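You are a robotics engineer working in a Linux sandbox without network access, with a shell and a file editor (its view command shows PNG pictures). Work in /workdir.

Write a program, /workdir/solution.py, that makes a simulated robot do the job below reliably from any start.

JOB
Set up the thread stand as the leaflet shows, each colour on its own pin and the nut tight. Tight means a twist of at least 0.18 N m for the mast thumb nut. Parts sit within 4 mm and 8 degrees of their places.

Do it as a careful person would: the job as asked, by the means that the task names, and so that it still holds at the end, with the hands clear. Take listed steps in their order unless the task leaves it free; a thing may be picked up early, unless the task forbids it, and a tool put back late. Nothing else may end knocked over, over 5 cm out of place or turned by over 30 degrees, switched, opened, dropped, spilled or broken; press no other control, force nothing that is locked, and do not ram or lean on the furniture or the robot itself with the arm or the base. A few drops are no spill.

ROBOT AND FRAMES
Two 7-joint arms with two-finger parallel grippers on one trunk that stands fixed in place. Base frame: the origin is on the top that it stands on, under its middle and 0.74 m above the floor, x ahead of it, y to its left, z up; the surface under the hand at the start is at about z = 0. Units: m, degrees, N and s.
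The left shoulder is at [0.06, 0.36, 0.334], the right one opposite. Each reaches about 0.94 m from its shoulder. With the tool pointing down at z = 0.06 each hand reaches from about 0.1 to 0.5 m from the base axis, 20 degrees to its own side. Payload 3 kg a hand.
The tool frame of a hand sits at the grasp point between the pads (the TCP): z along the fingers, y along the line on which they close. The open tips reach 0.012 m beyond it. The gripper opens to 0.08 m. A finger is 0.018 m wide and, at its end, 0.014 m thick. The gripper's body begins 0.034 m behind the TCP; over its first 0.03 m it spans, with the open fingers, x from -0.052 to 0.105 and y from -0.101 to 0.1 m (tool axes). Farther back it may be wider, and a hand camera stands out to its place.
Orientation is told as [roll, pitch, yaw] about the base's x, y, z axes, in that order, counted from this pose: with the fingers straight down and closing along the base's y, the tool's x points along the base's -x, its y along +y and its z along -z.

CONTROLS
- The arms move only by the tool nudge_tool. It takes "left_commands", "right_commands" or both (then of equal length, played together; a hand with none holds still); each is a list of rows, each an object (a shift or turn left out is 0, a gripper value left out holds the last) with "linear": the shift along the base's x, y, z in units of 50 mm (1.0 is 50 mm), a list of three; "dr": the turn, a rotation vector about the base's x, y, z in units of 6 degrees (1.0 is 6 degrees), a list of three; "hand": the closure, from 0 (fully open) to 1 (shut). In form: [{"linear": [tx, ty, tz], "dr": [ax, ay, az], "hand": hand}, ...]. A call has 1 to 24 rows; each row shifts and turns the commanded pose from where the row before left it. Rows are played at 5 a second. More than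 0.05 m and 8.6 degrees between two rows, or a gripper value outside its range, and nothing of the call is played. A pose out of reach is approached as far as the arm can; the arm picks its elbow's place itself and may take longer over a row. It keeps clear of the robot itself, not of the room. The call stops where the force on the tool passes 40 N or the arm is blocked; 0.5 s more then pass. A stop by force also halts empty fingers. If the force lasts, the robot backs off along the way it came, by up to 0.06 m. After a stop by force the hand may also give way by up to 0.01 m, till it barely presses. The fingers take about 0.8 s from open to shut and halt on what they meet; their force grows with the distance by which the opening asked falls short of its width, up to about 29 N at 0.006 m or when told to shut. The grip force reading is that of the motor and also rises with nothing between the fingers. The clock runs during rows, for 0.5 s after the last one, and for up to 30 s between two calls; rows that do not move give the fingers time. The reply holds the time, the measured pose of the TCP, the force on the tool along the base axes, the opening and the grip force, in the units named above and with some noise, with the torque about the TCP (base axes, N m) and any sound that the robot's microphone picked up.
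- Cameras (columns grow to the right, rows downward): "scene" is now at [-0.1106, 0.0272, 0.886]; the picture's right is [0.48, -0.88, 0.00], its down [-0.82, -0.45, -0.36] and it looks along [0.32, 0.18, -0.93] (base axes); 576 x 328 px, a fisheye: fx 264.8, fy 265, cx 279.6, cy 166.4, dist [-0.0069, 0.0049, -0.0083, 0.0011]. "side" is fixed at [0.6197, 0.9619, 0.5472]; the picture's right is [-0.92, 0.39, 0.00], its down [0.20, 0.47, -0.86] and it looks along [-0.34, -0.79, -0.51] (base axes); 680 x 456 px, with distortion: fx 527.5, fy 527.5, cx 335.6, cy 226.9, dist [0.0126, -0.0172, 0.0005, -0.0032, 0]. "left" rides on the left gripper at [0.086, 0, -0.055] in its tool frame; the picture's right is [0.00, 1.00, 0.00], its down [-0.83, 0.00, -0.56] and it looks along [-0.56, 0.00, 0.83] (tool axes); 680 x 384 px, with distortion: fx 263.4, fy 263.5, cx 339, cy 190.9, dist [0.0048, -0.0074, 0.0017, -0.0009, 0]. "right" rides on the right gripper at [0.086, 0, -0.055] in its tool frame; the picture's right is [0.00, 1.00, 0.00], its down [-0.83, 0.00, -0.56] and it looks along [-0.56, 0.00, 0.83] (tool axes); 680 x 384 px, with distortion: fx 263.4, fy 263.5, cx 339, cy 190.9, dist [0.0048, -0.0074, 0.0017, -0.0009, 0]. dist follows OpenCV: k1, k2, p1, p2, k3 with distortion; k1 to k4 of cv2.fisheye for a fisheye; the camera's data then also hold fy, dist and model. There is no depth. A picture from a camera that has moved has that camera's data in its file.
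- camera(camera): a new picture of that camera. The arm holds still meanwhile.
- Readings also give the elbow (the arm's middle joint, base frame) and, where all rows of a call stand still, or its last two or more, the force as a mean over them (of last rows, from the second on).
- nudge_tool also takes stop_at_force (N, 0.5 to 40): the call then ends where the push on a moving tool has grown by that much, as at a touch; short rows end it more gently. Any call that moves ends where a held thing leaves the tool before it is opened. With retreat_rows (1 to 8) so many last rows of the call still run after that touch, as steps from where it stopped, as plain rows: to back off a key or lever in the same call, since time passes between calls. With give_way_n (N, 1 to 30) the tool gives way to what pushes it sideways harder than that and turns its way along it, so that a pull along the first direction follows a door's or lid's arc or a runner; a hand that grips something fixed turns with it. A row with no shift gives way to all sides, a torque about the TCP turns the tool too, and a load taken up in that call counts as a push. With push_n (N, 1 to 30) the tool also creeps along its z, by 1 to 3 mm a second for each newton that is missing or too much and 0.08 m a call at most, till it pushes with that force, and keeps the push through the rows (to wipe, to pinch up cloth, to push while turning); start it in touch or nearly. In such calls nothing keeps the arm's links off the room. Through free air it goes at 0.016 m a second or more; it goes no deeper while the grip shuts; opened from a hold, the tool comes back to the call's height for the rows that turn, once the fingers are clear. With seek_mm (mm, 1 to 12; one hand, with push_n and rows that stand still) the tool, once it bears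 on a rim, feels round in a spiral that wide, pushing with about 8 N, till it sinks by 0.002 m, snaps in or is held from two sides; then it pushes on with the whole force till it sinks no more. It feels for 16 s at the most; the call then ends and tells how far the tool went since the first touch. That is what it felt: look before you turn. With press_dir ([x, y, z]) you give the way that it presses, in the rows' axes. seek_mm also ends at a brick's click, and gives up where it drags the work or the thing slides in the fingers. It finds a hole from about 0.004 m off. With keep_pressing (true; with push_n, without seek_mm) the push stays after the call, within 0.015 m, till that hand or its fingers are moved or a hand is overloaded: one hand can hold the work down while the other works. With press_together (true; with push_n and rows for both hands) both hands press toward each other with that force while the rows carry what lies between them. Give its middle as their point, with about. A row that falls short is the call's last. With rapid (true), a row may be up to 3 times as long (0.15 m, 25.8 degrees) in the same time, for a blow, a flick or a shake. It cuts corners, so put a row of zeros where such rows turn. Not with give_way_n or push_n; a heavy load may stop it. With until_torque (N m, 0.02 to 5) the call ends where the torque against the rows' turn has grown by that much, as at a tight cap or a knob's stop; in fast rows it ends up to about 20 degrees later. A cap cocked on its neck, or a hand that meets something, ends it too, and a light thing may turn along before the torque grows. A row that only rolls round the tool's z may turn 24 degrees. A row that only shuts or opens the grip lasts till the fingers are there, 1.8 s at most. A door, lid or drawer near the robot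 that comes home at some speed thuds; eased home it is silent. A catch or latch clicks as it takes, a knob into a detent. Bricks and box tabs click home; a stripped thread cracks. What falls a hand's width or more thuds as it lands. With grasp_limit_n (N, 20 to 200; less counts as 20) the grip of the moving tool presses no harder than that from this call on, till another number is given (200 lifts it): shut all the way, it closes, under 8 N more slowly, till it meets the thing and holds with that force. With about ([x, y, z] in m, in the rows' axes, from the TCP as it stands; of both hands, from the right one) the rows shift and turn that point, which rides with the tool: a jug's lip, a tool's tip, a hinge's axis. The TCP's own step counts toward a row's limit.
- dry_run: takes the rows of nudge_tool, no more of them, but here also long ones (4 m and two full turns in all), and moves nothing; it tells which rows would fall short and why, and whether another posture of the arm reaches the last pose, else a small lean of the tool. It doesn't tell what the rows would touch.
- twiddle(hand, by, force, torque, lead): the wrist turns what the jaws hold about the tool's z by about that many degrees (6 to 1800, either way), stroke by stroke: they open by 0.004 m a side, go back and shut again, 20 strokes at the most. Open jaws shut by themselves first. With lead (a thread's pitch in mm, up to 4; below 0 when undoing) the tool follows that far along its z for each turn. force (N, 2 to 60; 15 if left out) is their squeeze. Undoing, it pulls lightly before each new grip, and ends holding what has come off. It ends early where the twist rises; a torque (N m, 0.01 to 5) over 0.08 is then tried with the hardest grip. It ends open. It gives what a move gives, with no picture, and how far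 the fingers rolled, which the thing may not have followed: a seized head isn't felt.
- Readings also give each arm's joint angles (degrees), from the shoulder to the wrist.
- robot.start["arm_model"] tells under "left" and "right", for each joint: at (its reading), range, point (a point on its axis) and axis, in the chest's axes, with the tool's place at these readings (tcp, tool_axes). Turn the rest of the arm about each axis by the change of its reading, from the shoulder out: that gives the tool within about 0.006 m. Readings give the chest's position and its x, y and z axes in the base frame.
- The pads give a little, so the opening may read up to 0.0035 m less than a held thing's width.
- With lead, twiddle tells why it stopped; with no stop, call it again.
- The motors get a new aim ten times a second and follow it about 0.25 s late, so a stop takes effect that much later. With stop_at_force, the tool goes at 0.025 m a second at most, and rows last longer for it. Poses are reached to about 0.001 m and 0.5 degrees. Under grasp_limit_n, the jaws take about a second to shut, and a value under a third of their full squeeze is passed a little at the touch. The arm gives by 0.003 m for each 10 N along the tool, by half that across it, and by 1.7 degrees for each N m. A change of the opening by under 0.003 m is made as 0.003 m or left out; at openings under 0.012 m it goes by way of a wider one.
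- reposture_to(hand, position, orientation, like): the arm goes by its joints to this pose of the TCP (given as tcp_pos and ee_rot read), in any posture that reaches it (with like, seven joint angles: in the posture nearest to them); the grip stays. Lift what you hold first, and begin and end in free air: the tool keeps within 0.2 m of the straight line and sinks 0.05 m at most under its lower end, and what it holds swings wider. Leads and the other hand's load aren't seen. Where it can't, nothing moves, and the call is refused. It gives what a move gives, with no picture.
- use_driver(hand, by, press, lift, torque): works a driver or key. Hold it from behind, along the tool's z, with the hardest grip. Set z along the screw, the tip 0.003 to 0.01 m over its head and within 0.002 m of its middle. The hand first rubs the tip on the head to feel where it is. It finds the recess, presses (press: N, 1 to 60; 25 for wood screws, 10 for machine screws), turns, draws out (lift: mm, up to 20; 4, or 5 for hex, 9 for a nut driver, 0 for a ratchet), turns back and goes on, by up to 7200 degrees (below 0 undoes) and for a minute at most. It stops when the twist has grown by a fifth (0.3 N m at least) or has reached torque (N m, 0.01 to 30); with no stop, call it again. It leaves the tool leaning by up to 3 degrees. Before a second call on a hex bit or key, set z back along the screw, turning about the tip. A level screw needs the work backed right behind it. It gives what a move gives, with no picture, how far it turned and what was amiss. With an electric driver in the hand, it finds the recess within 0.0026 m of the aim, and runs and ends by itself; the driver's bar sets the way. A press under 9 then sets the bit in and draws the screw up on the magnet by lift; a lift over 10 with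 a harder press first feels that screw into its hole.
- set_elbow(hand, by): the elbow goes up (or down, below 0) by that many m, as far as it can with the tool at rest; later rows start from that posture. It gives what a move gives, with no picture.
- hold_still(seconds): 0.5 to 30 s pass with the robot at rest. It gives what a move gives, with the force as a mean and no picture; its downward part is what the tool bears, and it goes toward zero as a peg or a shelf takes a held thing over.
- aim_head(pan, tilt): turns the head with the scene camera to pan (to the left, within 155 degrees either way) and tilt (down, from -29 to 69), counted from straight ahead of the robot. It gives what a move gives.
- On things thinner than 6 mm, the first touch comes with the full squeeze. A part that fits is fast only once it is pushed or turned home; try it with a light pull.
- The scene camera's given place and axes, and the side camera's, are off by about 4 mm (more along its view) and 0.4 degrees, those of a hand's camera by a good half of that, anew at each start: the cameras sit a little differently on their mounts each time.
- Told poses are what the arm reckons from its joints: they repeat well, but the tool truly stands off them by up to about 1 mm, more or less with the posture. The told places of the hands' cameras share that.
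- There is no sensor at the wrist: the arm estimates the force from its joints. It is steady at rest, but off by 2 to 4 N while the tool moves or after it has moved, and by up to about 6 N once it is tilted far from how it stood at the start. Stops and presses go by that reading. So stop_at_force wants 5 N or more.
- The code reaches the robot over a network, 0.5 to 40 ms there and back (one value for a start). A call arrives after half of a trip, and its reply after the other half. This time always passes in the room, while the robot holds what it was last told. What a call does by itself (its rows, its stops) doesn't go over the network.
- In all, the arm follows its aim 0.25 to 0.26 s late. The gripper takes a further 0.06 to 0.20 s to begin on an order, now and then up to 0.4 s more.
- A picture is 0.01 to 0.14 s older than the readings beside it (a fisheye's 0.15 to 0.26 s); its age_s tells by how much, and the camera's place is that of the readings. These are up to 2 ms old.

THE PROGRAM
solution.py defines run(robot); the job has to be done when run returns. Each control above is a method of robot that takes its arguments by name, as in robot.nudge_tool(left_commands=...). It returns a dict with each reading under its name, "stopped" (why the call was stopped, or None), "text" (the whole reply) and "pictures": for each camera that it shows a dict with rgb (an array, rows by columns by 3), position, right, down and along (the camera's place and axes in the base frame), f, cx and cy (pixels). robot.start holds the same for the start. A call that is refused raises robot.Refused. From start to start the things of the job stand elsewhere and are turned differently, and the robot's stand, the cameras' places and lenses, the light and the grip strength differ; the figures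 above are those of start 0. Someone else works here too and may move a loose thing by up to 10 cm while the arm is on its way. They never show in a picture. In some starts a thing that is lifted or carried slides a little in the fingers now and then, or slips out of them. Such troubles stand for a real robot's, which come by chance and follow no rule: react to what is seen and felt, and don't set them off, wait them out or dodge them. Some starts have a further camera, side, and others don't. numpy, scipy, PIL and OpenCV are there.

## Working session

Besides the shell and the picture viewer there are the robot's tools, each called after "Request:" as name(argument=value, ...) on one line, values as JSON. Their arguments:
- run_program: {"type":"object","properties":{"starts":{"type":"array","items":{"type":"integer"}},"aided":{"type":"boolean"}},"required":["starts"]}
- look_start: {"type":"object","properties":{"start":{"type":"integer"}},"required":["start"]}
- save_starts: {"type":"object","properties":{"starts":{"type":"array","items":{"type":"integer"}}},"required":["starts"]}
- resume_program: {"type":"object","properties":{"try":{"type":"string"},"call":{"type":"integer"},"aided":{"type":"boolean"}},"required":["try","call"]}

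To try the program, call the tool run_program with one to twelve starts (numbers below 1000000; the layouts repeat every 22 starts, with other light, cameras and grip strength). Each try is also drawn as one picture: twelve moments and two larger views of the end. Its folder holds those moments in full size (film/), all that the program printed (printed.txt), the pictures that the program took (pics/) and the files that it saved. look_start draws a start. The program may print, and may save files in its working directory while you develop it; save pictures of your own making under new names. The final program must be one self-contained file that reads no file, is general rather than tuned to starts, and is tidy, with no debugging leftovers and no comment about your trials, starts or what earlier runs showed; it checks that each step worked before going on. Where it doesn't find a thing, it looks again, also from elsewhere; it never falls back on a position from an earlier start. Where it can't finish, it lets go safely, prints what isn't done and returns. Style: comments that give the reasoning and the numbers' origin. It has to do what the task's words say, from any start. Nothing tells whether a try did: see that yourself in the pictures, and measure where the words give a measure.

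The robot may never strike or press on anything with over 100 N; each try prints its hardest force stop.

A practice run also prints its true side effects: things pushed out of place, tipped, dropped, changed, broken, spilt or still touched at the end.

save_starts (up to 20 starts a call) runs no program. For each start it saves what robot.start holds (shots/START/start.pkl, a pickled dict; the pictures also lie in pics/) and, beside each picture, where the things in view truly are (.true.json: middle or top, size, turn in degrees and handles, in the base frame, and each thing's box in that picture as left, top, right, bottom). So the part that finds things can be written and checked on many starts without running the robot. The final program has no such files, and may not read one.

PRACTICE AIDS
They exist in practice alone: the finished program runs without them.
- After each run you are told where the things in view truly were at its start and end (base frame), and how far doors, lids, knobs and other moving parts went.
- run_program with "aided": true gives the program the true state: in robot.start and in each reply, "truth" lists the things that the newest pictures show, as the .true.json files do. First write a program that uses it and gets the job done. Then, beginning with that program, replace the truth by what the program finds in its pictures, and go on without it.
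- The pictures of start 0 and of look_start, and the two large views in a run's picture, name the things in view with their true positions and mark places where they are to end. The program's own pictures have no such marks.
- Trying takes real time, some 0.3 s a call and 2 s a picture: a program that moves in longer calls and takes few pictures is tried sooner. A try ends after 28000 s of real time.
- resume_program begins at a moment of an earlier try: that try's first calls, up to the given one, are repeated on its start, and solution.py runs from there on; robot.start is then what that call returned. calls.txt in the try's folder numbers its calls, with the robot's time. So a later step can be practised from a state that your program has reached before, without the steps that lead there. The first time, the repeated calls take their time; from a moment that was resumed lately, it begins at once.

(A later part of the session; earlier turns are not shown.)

```bash
cd /workdir/dev; cat src/1_geom.py src/2_shapes.py
```

```text
"""Set up the thread stand as its leaflet shows.

The parts are known shapes. The hand cameras find them by matching those shapes
to the edges in the pictures; a model of the arms and of the workplace chooses
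grips and paths that touch nothing else. Every part is looked at before it is
taken, in the hand before it is put on, and again after the hand has let go.

Lengths are in m and angles in rad, except in the drawings of the parts (mm)
and where a name or a comment says degrees. A pose is a 4 x 4 matrix.
"""
import re
from collections import Counter, namedtuple
from copy import copy

import cv2
import numpy as np
from scipy.optimize import linear_sum_assignment
from scipy.sparse.csgraph import dijkstra
from scipy.spatial.distance import cdist
from scipy.spatial.transform import Rotation

MM = 1e-3
DEG = np.pi / 180
UP = np.array([0.0, 0.0, 1.0])
HANDS = ('left', 'right')
TOOL_DOWN = np.diag([-1.0, 1.0, -1.0])  # the tool's axes at roll = pitch = yaw = 0


# ------------------------------------------------------------------ geometry

def turn(vector):
    return Rotation.from_rotvec(vector).as_matrix()


def turn_of(matrix):
    return Rotation.from_matrix(matrix).as_rotvec()


def about_y(angle):
    return turn([0, angle, 0])


def about_z(angle):
    return turn([0, 0, angle])


def pose(place=(0, 0, 0), axes=np.eye(3)):
    result = np.eye(4)
    result[:3, :3], result[:3, 3] = axes, place
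    return result


def shifted(frame, shift):
    return pose(frame[:3, 3] + shift, frame[:3, :3])


def inverse(frame):
    return pose(-frame[:3, 3] @ frame[:3, :3], frame[:3, :3].T)


def carry(frame, points):
    """Points given in a frame (or in each of a stack of frames), seen from outside it."""
    return points @ np.swapaxes(frame[..., :3, :3], -1, -2) + frame[..., None, :3, 3]


def between(first, second, share):
    swing = turn_of(second[:3, :3] @ first[:3, :3].T)
    return pose(first[:3, 3] + share * (second[:3, 3] - first[:3, 3]),
                turn(share * swing) @ first[:3, :3])


def distance(first, second):
    return np.linalg.norm(first[:3, 3] - second[:3, 3])


def angle_between(first, second):
    return np.arccos(np.clip(first @ second, -1, 1))


def tilt(frame):
    return angle_between(frame[:3, 2], UP)


def heading(frame):
    return np.arctan2(frame[1, 0], frame[0, 0])


def unit(vectors):
    return vectors / (np.linalg.norm(vectors, axis=-1, keepdims=True) + 1e-12)


def ramp(value, low, high):
    return np.clip((value - low) / (high - low), 0, 1)


# A solid is a convex body: rows (n, d) of planes, with n . x + d < 0 inside. All
# have as many planes, so that one product tests points against many of them.
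SIDES = 16
NO_SOLIDS = np.zeros((0, SIDES + 2, 4))


def frustum(r0, z0, r1, z1, at=(0, 0)):
    angles = np.arange(SIDES) * 2 * np.pi / SIDES
    inset = np.cos(np.pi / SIDES)  # inscribed, so that it never hides its own outline
    slope = inset * (r1 - r0) / (z1 - z0)
    normals = np.c_[np.cos(angles), np.sin(angles), np.full(SIDES, -slope)]
    sides = np.c_[normals, slope * z0 - inset * r0 - normals[:, :2] @ at] / np.hypot(1, slope)
    return np.r_[sides, [[0, 0, 1, -z1], [0, 0, -1, z0]]]


def box(low, high):
    planes = np.r_[np.c_[np.eye(3), -np.array(high)], np.c_[-np.eye(3), low]]
    return np.resize(planes, (SIDES + 2, 4))


def placed(solids, frame):
    return np.asarray(solids) @ inverse(frame)


def plane_distances(points, solids):
    flat = solids.reshape(-1, 4)
    return (points @ flat[:, :3].T + flat[:, 3]).reshape(len(points), len(solids), SIDES + 2)


def inside(points, solids):
    return (plane_distances(points, solids).max(axis=2) <= 0).any(axis=1)


def hidden(points, eye, solids):
    """Which points have a solid between them and the eye."""
    near, far = plane_distances(points, solids), plane_distances(eye[None], solids)
    near = near + 0.3 * MM  # a point on a solid's surface is not inside it
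    with np.errstate(divide='ignore', invalid='ignore'):
        crossing = near / (near - far)
    enters = np.where(far < near, crossing, 0).max(axis=2)
    leaves = np.where(far > near, crossing, 1).min(axis=2)
    return (enters < leaves).any(axis=1)


# -------------------------------------------------------------------- shapes

class Shape:
    """The drawing of a part, in mm, standing on z = 0 as it does on the stand.

    It gives the edges that a camera sees, solids that hide or block things,
    spots where the part shows its colour, and points that outline its bulk.
    """

    def __init__(self, name, colour):
        self.name, self.colour = name, colour
        self.points, self.tangents = np.zeros((0, 3)), np.zeros((0, 3))
        self.spots, self.bulk = np.zeros((0, 3)), np.zeros((0, 3))
        self.rounds, self.solids = [], []

    @property
    def height(self):
        return self.bulk[:, 2].max()

    @property
    def radius(self):
        return np.hypot(*self.bulk[:, :2].T).max()

    @staticmethod
    def circle(radius, z, at=(0, 0), count=None):
        count = count or int(np.clip(radius * 1.6, 10, 36))
        angles = np.arange(count) * 2 * np.pi / count
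        out = np.c_[np.cos(angles), np.sin(angles), np.zeros(count)]
        return (radius * out + [*at, z]) * MM, np.cross(UP, out)

    def add(self, points, tangents):
        self.points, self.tangents = np.r_[self.points, points], np.r_[self.tangents, tangents]
        return self

    def ring(self, radius, z, at=(0, 0)):
        return self.add(*self.circle(radius, z, at))

    def line(self, start, end):
        span = np.subtract(end, start)
        count = int(np.clip(np.linalg.norm(span) / 7, 5, 12))  # short edges tell where a long part ends
        shares = (np.arange(count)[:, None] + 1) / (count + 1)  # corners are blurred: left out
        return self.add((start + shares * span) * MM, np.tile(unit(span), (count, 1)))

    @staticmethod
    def corners(half_x, half_y, z, at=(0, 0), degrees=0):
        flat = np.array([[1, 1, 0], [-1, 1, 0], [-1, -1, 0], [1, -1, 0]]) * [half_x, half_y, 0]
        return flat @ about_z(degrees * DEG).T + [*at, z]

    def oblong(self, *size, **where):
        corners = self.corners(*size, **where)
        for start, end in zip(corners, np.roll(corners, 1, axis=0)):
            self.line(start, end)
        return self

    def round(self, r0, z0, r1, z1, at=(0, 0), rims=(0, 1)):
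        self.rounds.append(np.array([r0, z0, r1, z1, *at]) * MM)
        self.solids.append(frustum(r0 * MM, z0 * MM, r1 * MM, z1 * MM, np.array(at) * MM))
        for share in np.linspace(0, 1, 2 + int((z1 - z0) / 12)):
            radius = r0 + share * (r1 - r0)
            self.bulk = np.r_[self.bulk, self.circle(radius, z0 + share * (z1 - z0), at, 12)[0]]
        for rim in rims:
            self.ring(*((r0, z0), (r1, z1))[rim], at)
        return self

    def block(self, half_x, half_y, z0, z1, degrees=0, rims=(0, 1)):
        solid = box(np.array([-half_x, -half_y, z0]) * MM, np.array([half_x, half_y, z1]) * MM)
        self.solids.append(placed(solid, pose(axes=about_z(degrees * DEG))))
        for z in np.linspace(z0, z1, 2 + int((z1 - z0) / 12)):
            for reach in np.linspace(half_x, 0, 1 + int(half_x / 12), endpoint=False):
                self.bulk = np.r_[self.bulk, self.corners(reach, half_y, z, degrees=degrees) * MM]
        if z1 - z0 > 10:
            for foot in self.corners(half_x, half_y, z0, degrees=degrees):
                self.line(foot, foot + [0, 0, z1 - z0])
        for rim in rims:
            self.oblong(half_x, half_y, (z0, z1)[rim], degrees=degrees)
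        return self

    def paint(self, *circles):
        self.spots = np.concatenate([self.spots] + [self.circle(*c, count=8)[0] for c in circles])
        return self

    def squeezed(self, width):
        """The drawing of a soft round part that is narrowed to a width (m) along its y."""
        shape, scale = copy(self), np.array([1, width / 2 / self.radius, 1])
        shape.points, shape.tangents, shape.spots = self.points * scale, unit(self.tangents * scale), self.spots * scale
        shape.rounds, shape.solids = [], [solid / np.r_[scale, 1] for solid in self.solids]
        return shape

    def edges(self, eye):
        """Points and tangents of the creases, and of the round bodies' outlines from the eye."""
        points, tangents = [self.points], [self.tangents]
        for r0, z0, r1, z1, x, y in self.rounds:
            level = r0 + (r1 - r0) * (eye[2] - z0) / (z1 - z0)  # the radius at the eye's height
            away = np.hypot(eye[0] - x, eye[1] - y)
            if abs(level) >= away or z1 - z0 < 8 * MM:
                continue
            count = int(np.clip((z1 - z0) / (5 * MM), 2, 14))
            shares = (np.arange(count)[:, None] + 1) / (count + 1)
            for side in (-1, 1):
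                angle = np.arctan2(eye[1] - y, eye[0] - x) + side * np.arccos(level / away)
                out = np.array([np.cos(angle), np.sin(angle), 0])
                span = (r1 - r0) * out + (z1 - z0) * UP
                points.append(r0 * out + [x, y, z0] + shares * span)
                tangents.append(np.tile(unit(span), (count, 1)))
        return np.concatenate(points), np.concatenate(tangents)


# The sizes were measured on the parts, by fitting these drawings to close pictures.
PIN_PITCH, PIN_TOP, PLATE_TOP = 58, 90, 14
LABEL_X = -83  # the base's x runs from its FRONT label to its back


def draw_base():
    shape = Shape('base', 'red').oblong(13, 27, PLATE_TOP, at=(LABEL_X, 0))
    shape.spots = np.concatenate([Shape.corners(9.5, y, PLATE_TOP, at=(LABEL_X, 0)) for y in (8, 22)]) * MM
    shape.solids.append(box([-0.099, -0.099, 0], [0.099, 0.099, 12.5 * MM]))
    shape.block(13.3, 13.3, PLATE_TOP, 44, degrees=45, rims=(0,))  # the mast's socket
    shape.oblong(13.3, 13.3, 45.8, degrees=45).oblong(7.25, 7.25, 42.7, degrees=45)
    for quarter in range(4):
        axes = about_z(quarter * np.pi / 2)
        shape.line(axes @ [99.3, -69, 13], axes @ [99.3, 69, 13])
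        points, tangents = Shape.circle(30.3, 13, (69, 69), 20)
        shape.add(points[1:5] @ axes.T, tangents[1:5] @ axes.T)
        shape.round(3, PLATE_TOP, 3, PIN_TOP - 2, (axes @ [PIN_PITCH, PIN_PITCH, 0])[:2], rims=())
    return shape


def draw_mast():
    shape = Shape('mast', None).block(6.8, 6.8, 0, 176.3).block(4.9, 4.9, 176.3, 203.3, rims=(1,))
    return shape.round(2.9, 203.3, 2.9, 220, rims=())


def draw_arm():
    shape = Shape('guide arm', 'dark').block(93.5, 9.9, 0, 6.2, rims=(1,)).oblong(5.3, 5.3, 6.2)
    for x in (-82, 82):  # the eyelets
        shape.ring(6.1, 6.5, (x, 0)).ring(2.7, 6.5, (x, 0))
    return shape.paint((5, 6.2, (-60, 0)), (5, 6.2, (60, 0)))


BASE, MAST, ARM = draw_base(), draw_mast(), draw_arm()
PAD = Shape('pad', 'dark').round(29, 0, 29, 10).ring(3.8, 10).ring(3.8, 0).paint((20, 10), (20, 0))
HOLDER = (Shape('holder', 'blue').round(20.9, 0, 15, 50).ring(3.1, 50).ring(3.1, 0)
          .paint((9, 50), (18, 25), (12, 0)))
CONE = (Shape('cone', 'pale').round(27.8, 0, 26.4, 11, rims=(0,)).round(30.8, 11, 22.5, 99)
        .round(22.5, 99, 14.5, 104, rims=(1,)).round(14.5, 104, 13, 118, rims=(1,))
        .ring(10, 118).paint((11.5, 118), (13.8, 111)))
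SPACER = (Shape('spacer', 'pale').round(12, 0, 12, 18).ring(7.4, 18).ring(7.4, 0)
          .paint((9.7, 18), (12, 9), (9.7, 0)))
NUT = (Shape('nut', 'red').round(7.8, 0, 7.8, 6, rims=(0,)).round(12.5, 6, 12.5, 16.6, rims=(0,))
       .ring(11.7, 17.1).ring(3.1, 17.1).ring(3.1, 0).paint((8, 17.1), (12.5, 11), (10, 6)))
# The wooden socket in which the mast is kept; it is fixed to the workplace.
RACK = Shape("mast's rest", None).block(13.5, 13.5, 0, 30)


class Part:
    def __init__(self, shape, frame):
        self.shape, self.pose = shape, frame
        self.score = 0.0  # how well the last pictures bore it out
        self.tints = []  # a cone's thread, as each picture showed it

    @property
    def middle(self):
        return self.pose[:3, 3] + self.pose[:3, 2] * self.shape.height / 2

    def solids(self):
        return placed(self.shape.solids, self.pose)


def solids_of(parts):
    return np.concatenate([NO_SOLIDS] + [part.solids() for part in parts])


def finger_solids(gap):
    """In the tool's frame: 14 mm thick at the tips, 26 mm at the palm; 1 mm is added round them."""
    finger = box([-0.011, gap / 2 - MM, -0.06], [0.011, 0.1, 0.013])
    finger[6] = np.array([0, 1, 0.26, -gap / 2 - 0.0185]) / np.hypot(1, 0.26)
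    return np.array([finger, finger * [1, -1, 1, 1]])
```

```bash
cd /workdir/dev; cat src/3_vision.py src/4_search.py
```

```text
# -------------------------------------------------------------------- vision

BINS = 8  # directions of an edge that the search tells apart


class Camera:
    """A hand camera. It sits a few mm off its told place; that offset is fitted on the base."""

    def __init__(self):
        self.offset = np.zeros(6)
        self.maps, self.gains = None, None


class View:
    """A picture from a hand camera, freed of its distortion."""

    def __init__(self, picture, camera, tool, gap):
        self.camera, self.tool = camera, tool
        self.focal = np.array([picture['f'], picture.get('fy', picture['f'])])
        self.centre = np.array([picture['cx'], picture['cy']])
        self.size = np.array(picture['rgb'].shape[1::-1])
        if camera.maps is None:
            lens = np.array([[self.focal[0], 0, self.centre[0]], [0, self.focal[1], self.centre[1]], [0, 0, 1]])
            model = cv2.fisheye if 'fisheye' in picture.get('model', '') else cv2
            camera.maps = model.initUndistortRectifyMap(
                lens, np.array(picture.get('dist', [0.0] * 5)), np.eye(3), lens,
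                tuple(map(int, self.size)), cv2.CV_32FC1)
        flat = cv2.remap(picture['rgb'].astype(np.float32), *camera.maps, cv2.INTER_CUBIC,
                         borderMode=cv2.BORDER_REPLICATE)
        if camera.gains is None:  # the first picture is mostly grey table: that gives the colour cast
            colours = flat[::4, ::4].reshape(-1, 3)
            low, high = np.percentile(colours.sum(axis=1), (50, 90))
            grey = np.median(colours[(colours.sum(axis=1) >= low) & (colours.sum(axis=1) <= high)], axis=0)
            camera.gains = grey.mean() / grey
        self.image = np.maximum(cv2.GaussianBlur(flat, (0, 0), 0.6), 0) * camera.gains
        self.grain = np.median(np.linalg.norm(self.image[::3, 1:] - self.image[::3, :-1], axis=2))
        self.light = np.percentile(self.image[::4, ::4].mean(axis=2), 80)  # about the table's level
        axes = turn(turn_of(np.c_[picture['right'], picture['down'], picture['along']]))
        self.told = pose(picture['position'], axes)
        self.screens = placed(finger_solids(gap), tool)  # what rides with the camera and blocks its view
        self.layers = None

    @property
    def pose(self):
        return self.told @ pose(self.camera.offset[:3], turn(self.camera.offset[3:]))

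    def clear_step(self, colours):
        """The change of colour over one pixel that is surely an edge, not grain or shading."""
        return 1 + 1.5 * self.grain + 0.025 * np.linalg.norm(colours, axis=-1)

    def pixels(self, local):
        return local[..., :2] / np.maximum(local[..., 2:], 1e-3) * self.focal + self.centre

    def inside(self, pixels):
        return ((pixels > 6) & (pixels < self.size - 7)).all(axis=-1)

    def sees(self, points, solids):
        frame = self.pose
        seen = self.inside(self.pixels(carry(inverse(frame), points)))
        if seen.any():
            seen[seen] = ~hidden(points[seen], frame[:3, 3], np.r_[solids, self.screens])
        return seen

    def colours(self, points):
        pixels = np.round(self.pixels(carry(inverse(self.pose), points))).astype(int)
        return self.image[pixels[:, 1], pixels[:, 0]]

    def outline(self, part):
        """The part's edges that it does not hide itself: their points, and normals in the picture."""
        frame = self.pose
        eye = carry(inverse(part.pose), frame[None, :3, 3])[0]
        points, tangents = part.shape.edges(eye)
        shown = ~hidden(points, eye, np.array(part.shape.solids))
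        to_camera = inverse(frame) @ part.pose
        local, ahead = carry(to_camera, points[shown]), tangents[shown] @ to_camera[:3, :3].T
        along = unit(ahead[:, :2] * local[:, 2:] - local[:, :2] * ahead[:, 2:])
        return carry(frame, local), np.c_[along[:, 1], -along[:, 0]]

    def find_edges(self, pixels, normals, reach):
        """For each point, the offset along its normal of the likeliest edge, and how clear that is."""
        steps = np.arange(-reach - 1, reach + 1.01, 0.5)
        tangents = normals[:, ::-1] * [-1, 1]
        lines = pixels[:, None] + steps[:, None] * normals[:, None]
        rows = [cv2.remap(self.image, (lines + side * tangents[:, None]).astype(np.float32), None,
                          cv2.INTER_LINEAR, borderMode=cv2.BORDER_REPLICATE) for side in (-1, 0, 1)]
        profile = sum(rows) / 3
        slope = np.linalg.norm(profile[:, 2:] - profile[:, :-2], axis=2)
        askew = np.linalg.norm(rows[2] - rows[0], axis=2)[:, 2:-2] / 2  # an edge that crosses ours
        before, here, after = slope[:, :-2], slope[:, 1:-1], slope[:, 2:]
        clear = (here - askew) / self.clear_step(profile[:, 2:-2])
        clear = np.maximum(clear, 0) * ((here >= after) & (here > before))
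        steps = steps[2:-2]
        best = (np.sqrt(clear) * np.exp(-(steps / reach) ** 2)).argmax(axis=1)
        pick = np.arange(len(best)), best
        bend = np.minimum((before - 2 * here + after)[pick], -1e-6)
        offsets = steps[best] + np.clip(0.25 * (before - after)[pick] / bend, -0.5, 0.5)
        return offsets, ramp(clear[pick], 0.25, 1)

    def search_layers(self):
        """Maps of the edges in each direction, followed by maps of the parts' colours."""
        if self.layers is None:
            image = cv2.GaussianBlur(self.image, (0, 0), 0.6)
            dy, dx = np.gradient(image, axis=(0, 1))
            bright = self.clear_step(image)
            xx, xy, yy = (dx * dx).sum(2), (dx * dy).sum(2), (dy * dy).sum(2)
            slopes = [np.sqrt(np.maximum(c * c * xx + 2 * c * s * xy + s * s * yy, 0)) / bright
                      for c, s in zip(np.cos(np.arange(BINS) * np.pi / BINS), np.sin(np.arange(BINS) * np.pi / BINS))]
            layers = []
            for index, slope in enumerate(slopes):
                edge = ramp(slope - 1.2 * slopes[index - BINS // 2], 0.2, 1).astype(np.float32)
                edge = cv2.GaussianBlur(edge, (0, 0), 0.7)
                layers.append(edge - 0.5 * cv2.blur(edge, (15, 15)))  # clutter matches anything
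            layers += [likeness(image, colour, self.light) for colour in COLOURS]
            self.layers = np.array(layers, np.float16)
        return self.layers


COLOURS = ('red', 'blue', 'dark', 'pale')


def likeness(rgb, colour, light):
    """0 to 1. Ratios are used, with room for casts of 15 %; light is the bright table's level."""
    red, green, blue = np.moveaxis(rgb, -1, 0)
    if colour == 'red':  # wood has red - green = green - blue
        return ramp((red - 2 * green + blue) / (red + green + 20), 0.06, 0.16) * ramp(red / (green + 5), 1.1, 1.3)
    if colour == 'blue':
        return ramp((blue - (red + green) / 2) / (blue + 20), 0.12, 0.25)
    grey = ramp((rgb.max(axis=-1) - rgb.min(axis=-1)) / (rgb.max(axis=-1) + 30), 0.42, 0.28)
    level = rgb.mean(axis=-1) / light
    return grey * (ramp(level, 0.95, 0.7) if colour == 'dark' else ramp(level, 0.25, 0.45))


def slide(view, part, reach, step):
    """Scores of the part's match at level shifts of up to reach from its place."""
    layers, to_camera = view.search_layers(), inverse(view.pose)
    line = np.arange(-reach, reach + step / 2, step)
    shifts = np.stack(np.meshgrid(line, line, [0]), axis=-1).reshape(-1, 3)
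    moves = (shifts @ to_camera[:3, :3].T).astype(np.float32)

    def read(points, layer, moves):
        local = carry(to_camera, points).astype(np.float32)[:, None] + moves
        depth = np.maximum(local[..., 2], 1e-3)
        u, v = (local[..., k] / depth * np.float32(view.focal[k]) + np.float32(view.centre[k] + 0.5) for k in (0, 1))
        inside = (u > 3) & (v > 3) & (u < view.size[0] - 3) & (v < view.size[1] - 3)
        index = (layer * view.size[1] + v.astype(int)) * view.size[0] + u.astype(int)
        values = layers.ravel()[index * inside] * inside
        return values.sum(axis=0, dtype=float) / np.maximum(inside.sum(axis=0), 0.7 * len(points))

    scores = np.ones(len(shifts))
    if part.shape.colour:
        spots = carry(part.pose, part.shape.spots)
        spots = spots[~hidden(spots, view.pose[:3, 3], part.solids())]
        if len(spots):
            scores = ramp(read(spots, BINS + COLOURS.index(part.shape.colour), moves), 0.2, 0.7)
    likely = scores > 0.5
    if likely.any():
        points, normals = view.outline(part)
        bins = np.round(np.arctan2(normals[:, 1], normals[:, 0]) / np.pi * BINS).astype(int) % BINS
        every = 1 + len(points) // 90
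        scores[likely] *= read(points[::every], bins[::every, None], moves[likely])
    return shifts, scores * likely


def matches(part, view, reach, solids):
    """Seen edge points of the part, their normals, offsets to the picture's edges, and clearness."""
    points, normals = view.outline(part)
    seen = view.sees(points, solids)
    points, normals = points[seen], normals[seen]
    if len(points) == 0:
        return points, normals, np.zeros(0), np.zeros(0), 0.0
    pixels = view.pixels(carry(inverse(view.pose), points))
    return (points, normals, *view.find_edges(pixels, normals, reach), seen.mean())


def in_the_way(part, view, others):
    """The solids of those other parts that may hide some of this one."""
    eye = view.pose[:3, 3]

    def cone_of(thing):
        line = thing.middle - eye
        size = np.hypot(thing.shape.radius, thing.shape.height / 2) * 1.2
        return unit(line), np.arcsin(min(1, size / np.linalg.norm(line)))

    line, width = cone_of(part)
    cones = [(other, *cone_of(other)) for other in others if other is not part]
    return solids_of([other for other, to, wide in cones if angle_between(line, to) < width + wide])


def fit(part, views, others, spread, reaches=(4, 3, 2, 2), prior=None, camera=None):
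    """Move the part (and a camera's offset, if one is given) till its edges lie on the pictures'.

    spread holds how far the part may stray from the prior pose: three shifts
    and three turns, in the base's axes or, after a matrix, in that one's.
    """
    prior = part.pose.copy() if prior is None else prior
    axes = np.kron(np.eye(2), spread[0] if len(spread) == 2 else np.eye(3))
    stiff = np.zeros((13, 13))
    stiff[:6, :6] = axes / np.array(spread[1] if len(spread) == 2 else spread) ** 2 @ axes.T
    stiff[6:12, 6:12] = np.diag(1 / np.repeat([3 * MM, 0.3 * DEG], 3) ** 2)  # the told error of a mount
    # Round edges make a part seem up to 0.3 mm larger or smaller; that must not pass for a change of distance.
    stiff[12, 12] = (max(part.shape.radius, part.shape.height / 2) / (0.3 * MM)) ** 2
    screens = [in_the_way(part, view, others) for view in views]
    for reach in reaches:
        rows, errors, weights = [np.zeros((0, 13))], [np.zeros(0)], [np.zeros(0)]
        for view, solids in zip(views, screens):
            points, normals, offsets, clear, _ = matches(part, view, reach, solids)
            frame = view.pose
            local = carry(inverse(frame), points)
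            pull = normals * view.focal / local[:, 2:]
            pull = np.c_[pull, -(pull * local[:, :2]).sum(axis=1) / local[:, 2]]  # pixels for each m
            outer = pull @ frame[:3, :3].T
            mount = -np.c_[pull, np.cross(local, pull)] * (view.camera is camera)
            swell = (outer * (points - part.middle)).sum(axis=1)
            rows.append(np.c_[outer, np.cross(points - part.pose[:3, 3], outer), mount, swell])
            errors.append(offsets)
            # Errors of about 0.3 px are shared along an edge: a view counts as 25 points at most.
            weights.append(clear / 0.3 ** 2 / max(1, clear.sum() / 25))
        rows, errors, weights = map(np.concatenate, (rows, errors, weights))
        strayed = np.r_[part.pose[:3, 3] - prior[:3, 3], turn_of(part.pose[:3, :3] @ prior[:3, :3].T),
                        camera.offset if camera else np.zeros(6), 0]
        step = np.zeros(13)
        for scale in reach * np.array([0.6, 0.35, 0.25, 0.2, 0.2]):
            robust = rows.T * (weights / (1 + ((errors - rows @ step) / scale) ** 2))
            step = np.linalg.solve(robust @ rows + stiff, robust @ errors - stiff @ strayed)
        part.pose = pose(part.pose[:3, 3] + step[:3], turn(step[3:6]) @ part.pose[:3, :3])
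        if camera:
            camera.offset = camera.offset + step[6:12]


def support(part, views, others, slack=0.8):
    """The share of the part's visible edges that the pictures confirm within slack pixels,
    lowered where its colour is wrong; and how much of it they show, in whole views."""
    scores, shares, tints = [], [], []
    for view in views:
        solids = in_the_way(part, view, others)
        _, _, offsets, clear, share = matches(part, view, 2, solids)
        if share < 0.15:
            continue
        scores.append(np.mean(clear * ramp(abs(offsets), 1.5 * slack, 0.5 * slack)))
        shares.append(share)
        if part.shape.colour:
            spots = carry(part.pose, part.shape.spots)
            spots = spots[view.sees(spots, np.r_[solids, part.solids()])]
            tints.extend(likeness(view.colours(spots), part.shape.colour, view.light))
    if not scores:
        return 0.0, 0.0
    return np.average(scores, weights=shares) * (ramp(np.mean(tints), 0.1, 0.6) if tints else 1), sum(shares)


# -------------------------------------------------------------------- search

TILE = 0.09  # the table is searched in squares; a part looks much the same within one
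TABLE = (0.02, 0.62, -0.72, 0.78)  # x and y ranges in which the arms can get at a part
BOARD_TOP, SLAT_TOP = 8 * MM, 15 * MM  # most parts are laid out on two boards, the guide arms on slats
SAG = MM  # the arms reckon everything about this much too high
# How far a fit may shift and turn a part.
RESTING = [0.02, 0.02, 0.005, 8 * DEG, 8 * DEG, 10 * DEG]
STANDING = [0.02, 0.02, 0.5 * MM, 0.1 * DEG, 0.1 * DEG, 10 * DEG]
LEVEL = [0.02, 0.02, MM, 0.3 * DEG, 0.3 * DEG, 10 * DEG]
SQUARE = [0.02, 0.02, 0.5 * MM, 0.1 * DEG, 0.1 * DEG, 0.1 * DEG]
FOUND, SURE = 0.42, 0.65  # a part's support is 0.5 to 0.95; clutter reaches 0.3, rarely 0.6
# The tilts, in degrees, of a part that has fallen over (tipped by its taper), and of one that leans on something.
FALLEN = {HOLDER: (97, 180), CONE: (95, 180), MAST: (90,), SPACER: (90,), NUT: (90, 180)}
LEANING = {PAD: (15, 30, 45, 60, 80), HOLDER: (25, 55, 75, 115), CONE: (20, 60, 80, 110), SPACER: (30, 60),
           MAST: (20, 50, 65, 80, 100, 115), ARM: (8, 18, 30, 45, 60), NUT: (30, 60, 120, 150)}


def resting_poses(shape, tilts):
    """The part at these tilts and facing every way, on z = 0 and with its colour over the origin."""
    step = {BASE: 4, ARM: 3, MAST: 3, CONE: 10}.get(shape, 15)  # degrees, for a miss of 3 mm at its ends
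    ways = []
    for angle in tilts:
        span = 360 if angle % 180 or shape is BASE else 180 if shape is ARM else 1
        ways += [about_z(yaw * DEG) @ about_y(angle * DEG) for yaw in range(0, span, step)]
    middle = shape.spots.mean(axis=0) if shape is BASE else UP * shape.height / 2
    return [pose([*-(axes @ middle)[:2], -(shape.bulk @ axes[2]).min()], axes) for axes in ways]


def candidates(shape, ways, view, area, world):
    """The best places of each tile by the coarse search in one view, as (score, pose)."""
    found, eye = [], view.pose[:3, 3]
    layers = view.search_layers()
    for x in np.arange(area[0] + TILE / 2, area[1] + TILE / 2, TILE):
        for y in np.arange(area[2] + TILE / 2, area[3] + TILE / 2, TILE):
            low = {BASE: 0, ARM: 12 * MM}.get(shape, 5 * MM)  # near enough to the table, the boards and the plate
            for level in [low] + [level for level in world.levels([x, y], TILE / 2) if level > 0.02]:
                corners = np.r_[Shape.corners(TILE / 2, TILE / 2, level, (x, y)), [[x, y, level]]]
                pixels = view.pixels(carry(inverse(view.pose), corners))
                if (not view.inside(pixels).any() or np.hypot(x - eye[0], y - eye[1]) > 1.4 * (eye[2] - level)
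                        or inside(corners, world.fixtures).all()):
                    continue
                if shape.colour in ('red', 'blue'):  # rare colours: most tiles can be passed over
                    near, far = np.clip([pixels.min(axis=0) - 30, pixels.max(axis=0) + 30], 0, 9999).astype(int)
                    if layers[BINS + COLOURS.index(shape.colour), near[1]:far[1], near[0]:far[0]].max(initial=0) < 0.5:
                        continue
                best = []
                for way in ways:
                    part = Part(shape, shifted(way, [x, y, level]))
                    shifts, scores = slide(view, part, TILE / 2, 3 * MM)
                    for _ in range(2):
                        peak = scores.argmax()
                        best.append((scores[peak], part.pose, shifts[peak]))
                        scores[abs(shifts - shifts[peak]).max(axis=1) < 0.022] = 0
                best.sort(key=lambda entry: -entry[0])
                found += [(score, shifted(frame, shift)) for score, frame, shift in best[:4]]
    return sorted(found, key=lambda entry: -entry[0])


def overlap(part, solids):
    """Whether a good share of the part would lie inside these solids."""
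    core = 0.7 * part.shape.bulk + 0.3 * UP * part.shape.height / 2
    return part.shape is not BASE and inside(carry(part.pose, core), solids).mean() > 0.15


def lowest(part):
    return carry(part.pose, part.shape.bulk)[:, 2].min()


def levelled(frame):
    axis = frame[:3, 2] * np.sign(frame[2, 2])
    return pose(frame[:3, 3], turn(np.cross(axis, UP) / np.sinc(angle_between(axis, UP) / np.pi)) @ frame[:3, :3])


def best_fit(part, views, others, trials, reaches=(4, 3, 2, 2), slack=1.0, enough=2.0):
    """Fit from each (start pose, spread, bonus) and keep the best; returns its support."""
    best = None
    for start, spread, bonus in trials:
        part.pose = start
        fit(part, views, others, spread, reaches)
        score, shown = support(part, views, others, slack)
        if best is None or score + bonus > best[0]:
            best = score + bonus, part.pose, score, shown
        if score > enough:
            break
    _, part.pose, part.score, shown = best
    return part.score, shown


def on_level(part, level, eye):
    """The part's pose, moved along the line of sight till it rests on that level."""
    sight = part.middle - eye
    return shifted(part.pose, sight / sight[2] * (level - lowest(part)))


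def settle(part, views, others, world):
    """Fit a part that rests somewhere. A picture tells little about its distance, and a flat part's
    rims are easily mixed up into a false tilt; so it is preferred as standing level on a floor."""
    trials, eye = [(part.pose, RESTING, 0)], views[0].pose[:3, 3]
    levels = [level for level in world.levels(part.middle) if abs(level - lowest(part)) < 0.012]
    if part.shape is BASE:
        trials = [(part.pose, LEVEL, 0)]
    elif part.shape is MAST and part.pose[0, 0] + part.pose[2, 2] > 1.95:  # its rest holds it square to the table
        trials = [(pose([part.pose[0, 3] + ahead, part.pose[1, 3], BOARD_TOP + SAG]), SQUARE, 0) for ahead in (0, 3 * MM, -3 * MM)]
    elif abs(part.pose[2, 2]) > np.cos(25 * DEG):
        upright = Part(part.shape, levelled(part.pose))
        trials += [(on_level(upright, level, eye), STANDING, 0.08 - abs(level - lowest(part)) / 0.2) for level in levels]
    else:
        trials += [(on_level(part, level, eye), RESTING, 0) for level in levels if abs(level - lowest(part)) > 3 * MM]
    return best_fit(part, views, others, trials, (6, 4, 3, 2), slack=1.5 if part.shape is BASE else 1)


def search(shape, count, views, others, world, area=TABLE, tilts=(0,)):
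    """Up to count parts of a shape that are not among the others, best first."""
    ways, found, tried = resting_poses(shape, tilts), [], []
    taken = np.r_[world.fixtures, solids_of(others)]
    for view in views:
        budget = 2 * count + 2 + 2 * len(tilts)
        own = [view] + [other for other in views if other.camera is view.camera and other is not view]  # the arms differ by 2 mm
        for score, frame in candidates(shape, ways, view, area, world):
            part = Part(shape, frame)
            if budget == 0 or score < 0.08:
                break
            if (overlap(part, np.r_[taken, solids_of([known for known in found if known.score > SURE])])
                    or any(distance(frame, old) < 5 * MM and abs(frame - old).max() < 0.05 for old in tried)):
                continue
            budget -= 1
            tried.append(frame)
            fit(part, [view], others, LEVEL, reaches=(6, 4, 3) if shape is BASE else (3,))
            score, shown = settle(part, own, others, world)
            rests = any(-7 * MM < lowest(part) - level < 0.02 for level in world.levels(part.middle, 0.05))
            if (score > FOUND and shown > min(1.15, 0.5 * len(own)) and rests and not overlap(part, taken)
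                    and angle_between(part.pose[:3, 2], frame[:3, 2]) < 25 * DEG):
                found.append(part)
        found = distinct(found)
        if sum(part.score > SURE for part in found) >= count:
            break
    return found[:count]


def distinct(parts):
    """The parts, best first, without those that stand where a better one does."""
    kept = []
    for part in sorted(parts, key=lambda part: -part.score):
        if not any(np.linalg.norm(part.middle - known.middle) < 0.018 or overlap(part, known.solids()) for known in kept):
            kept.append(part)
    return kept
```

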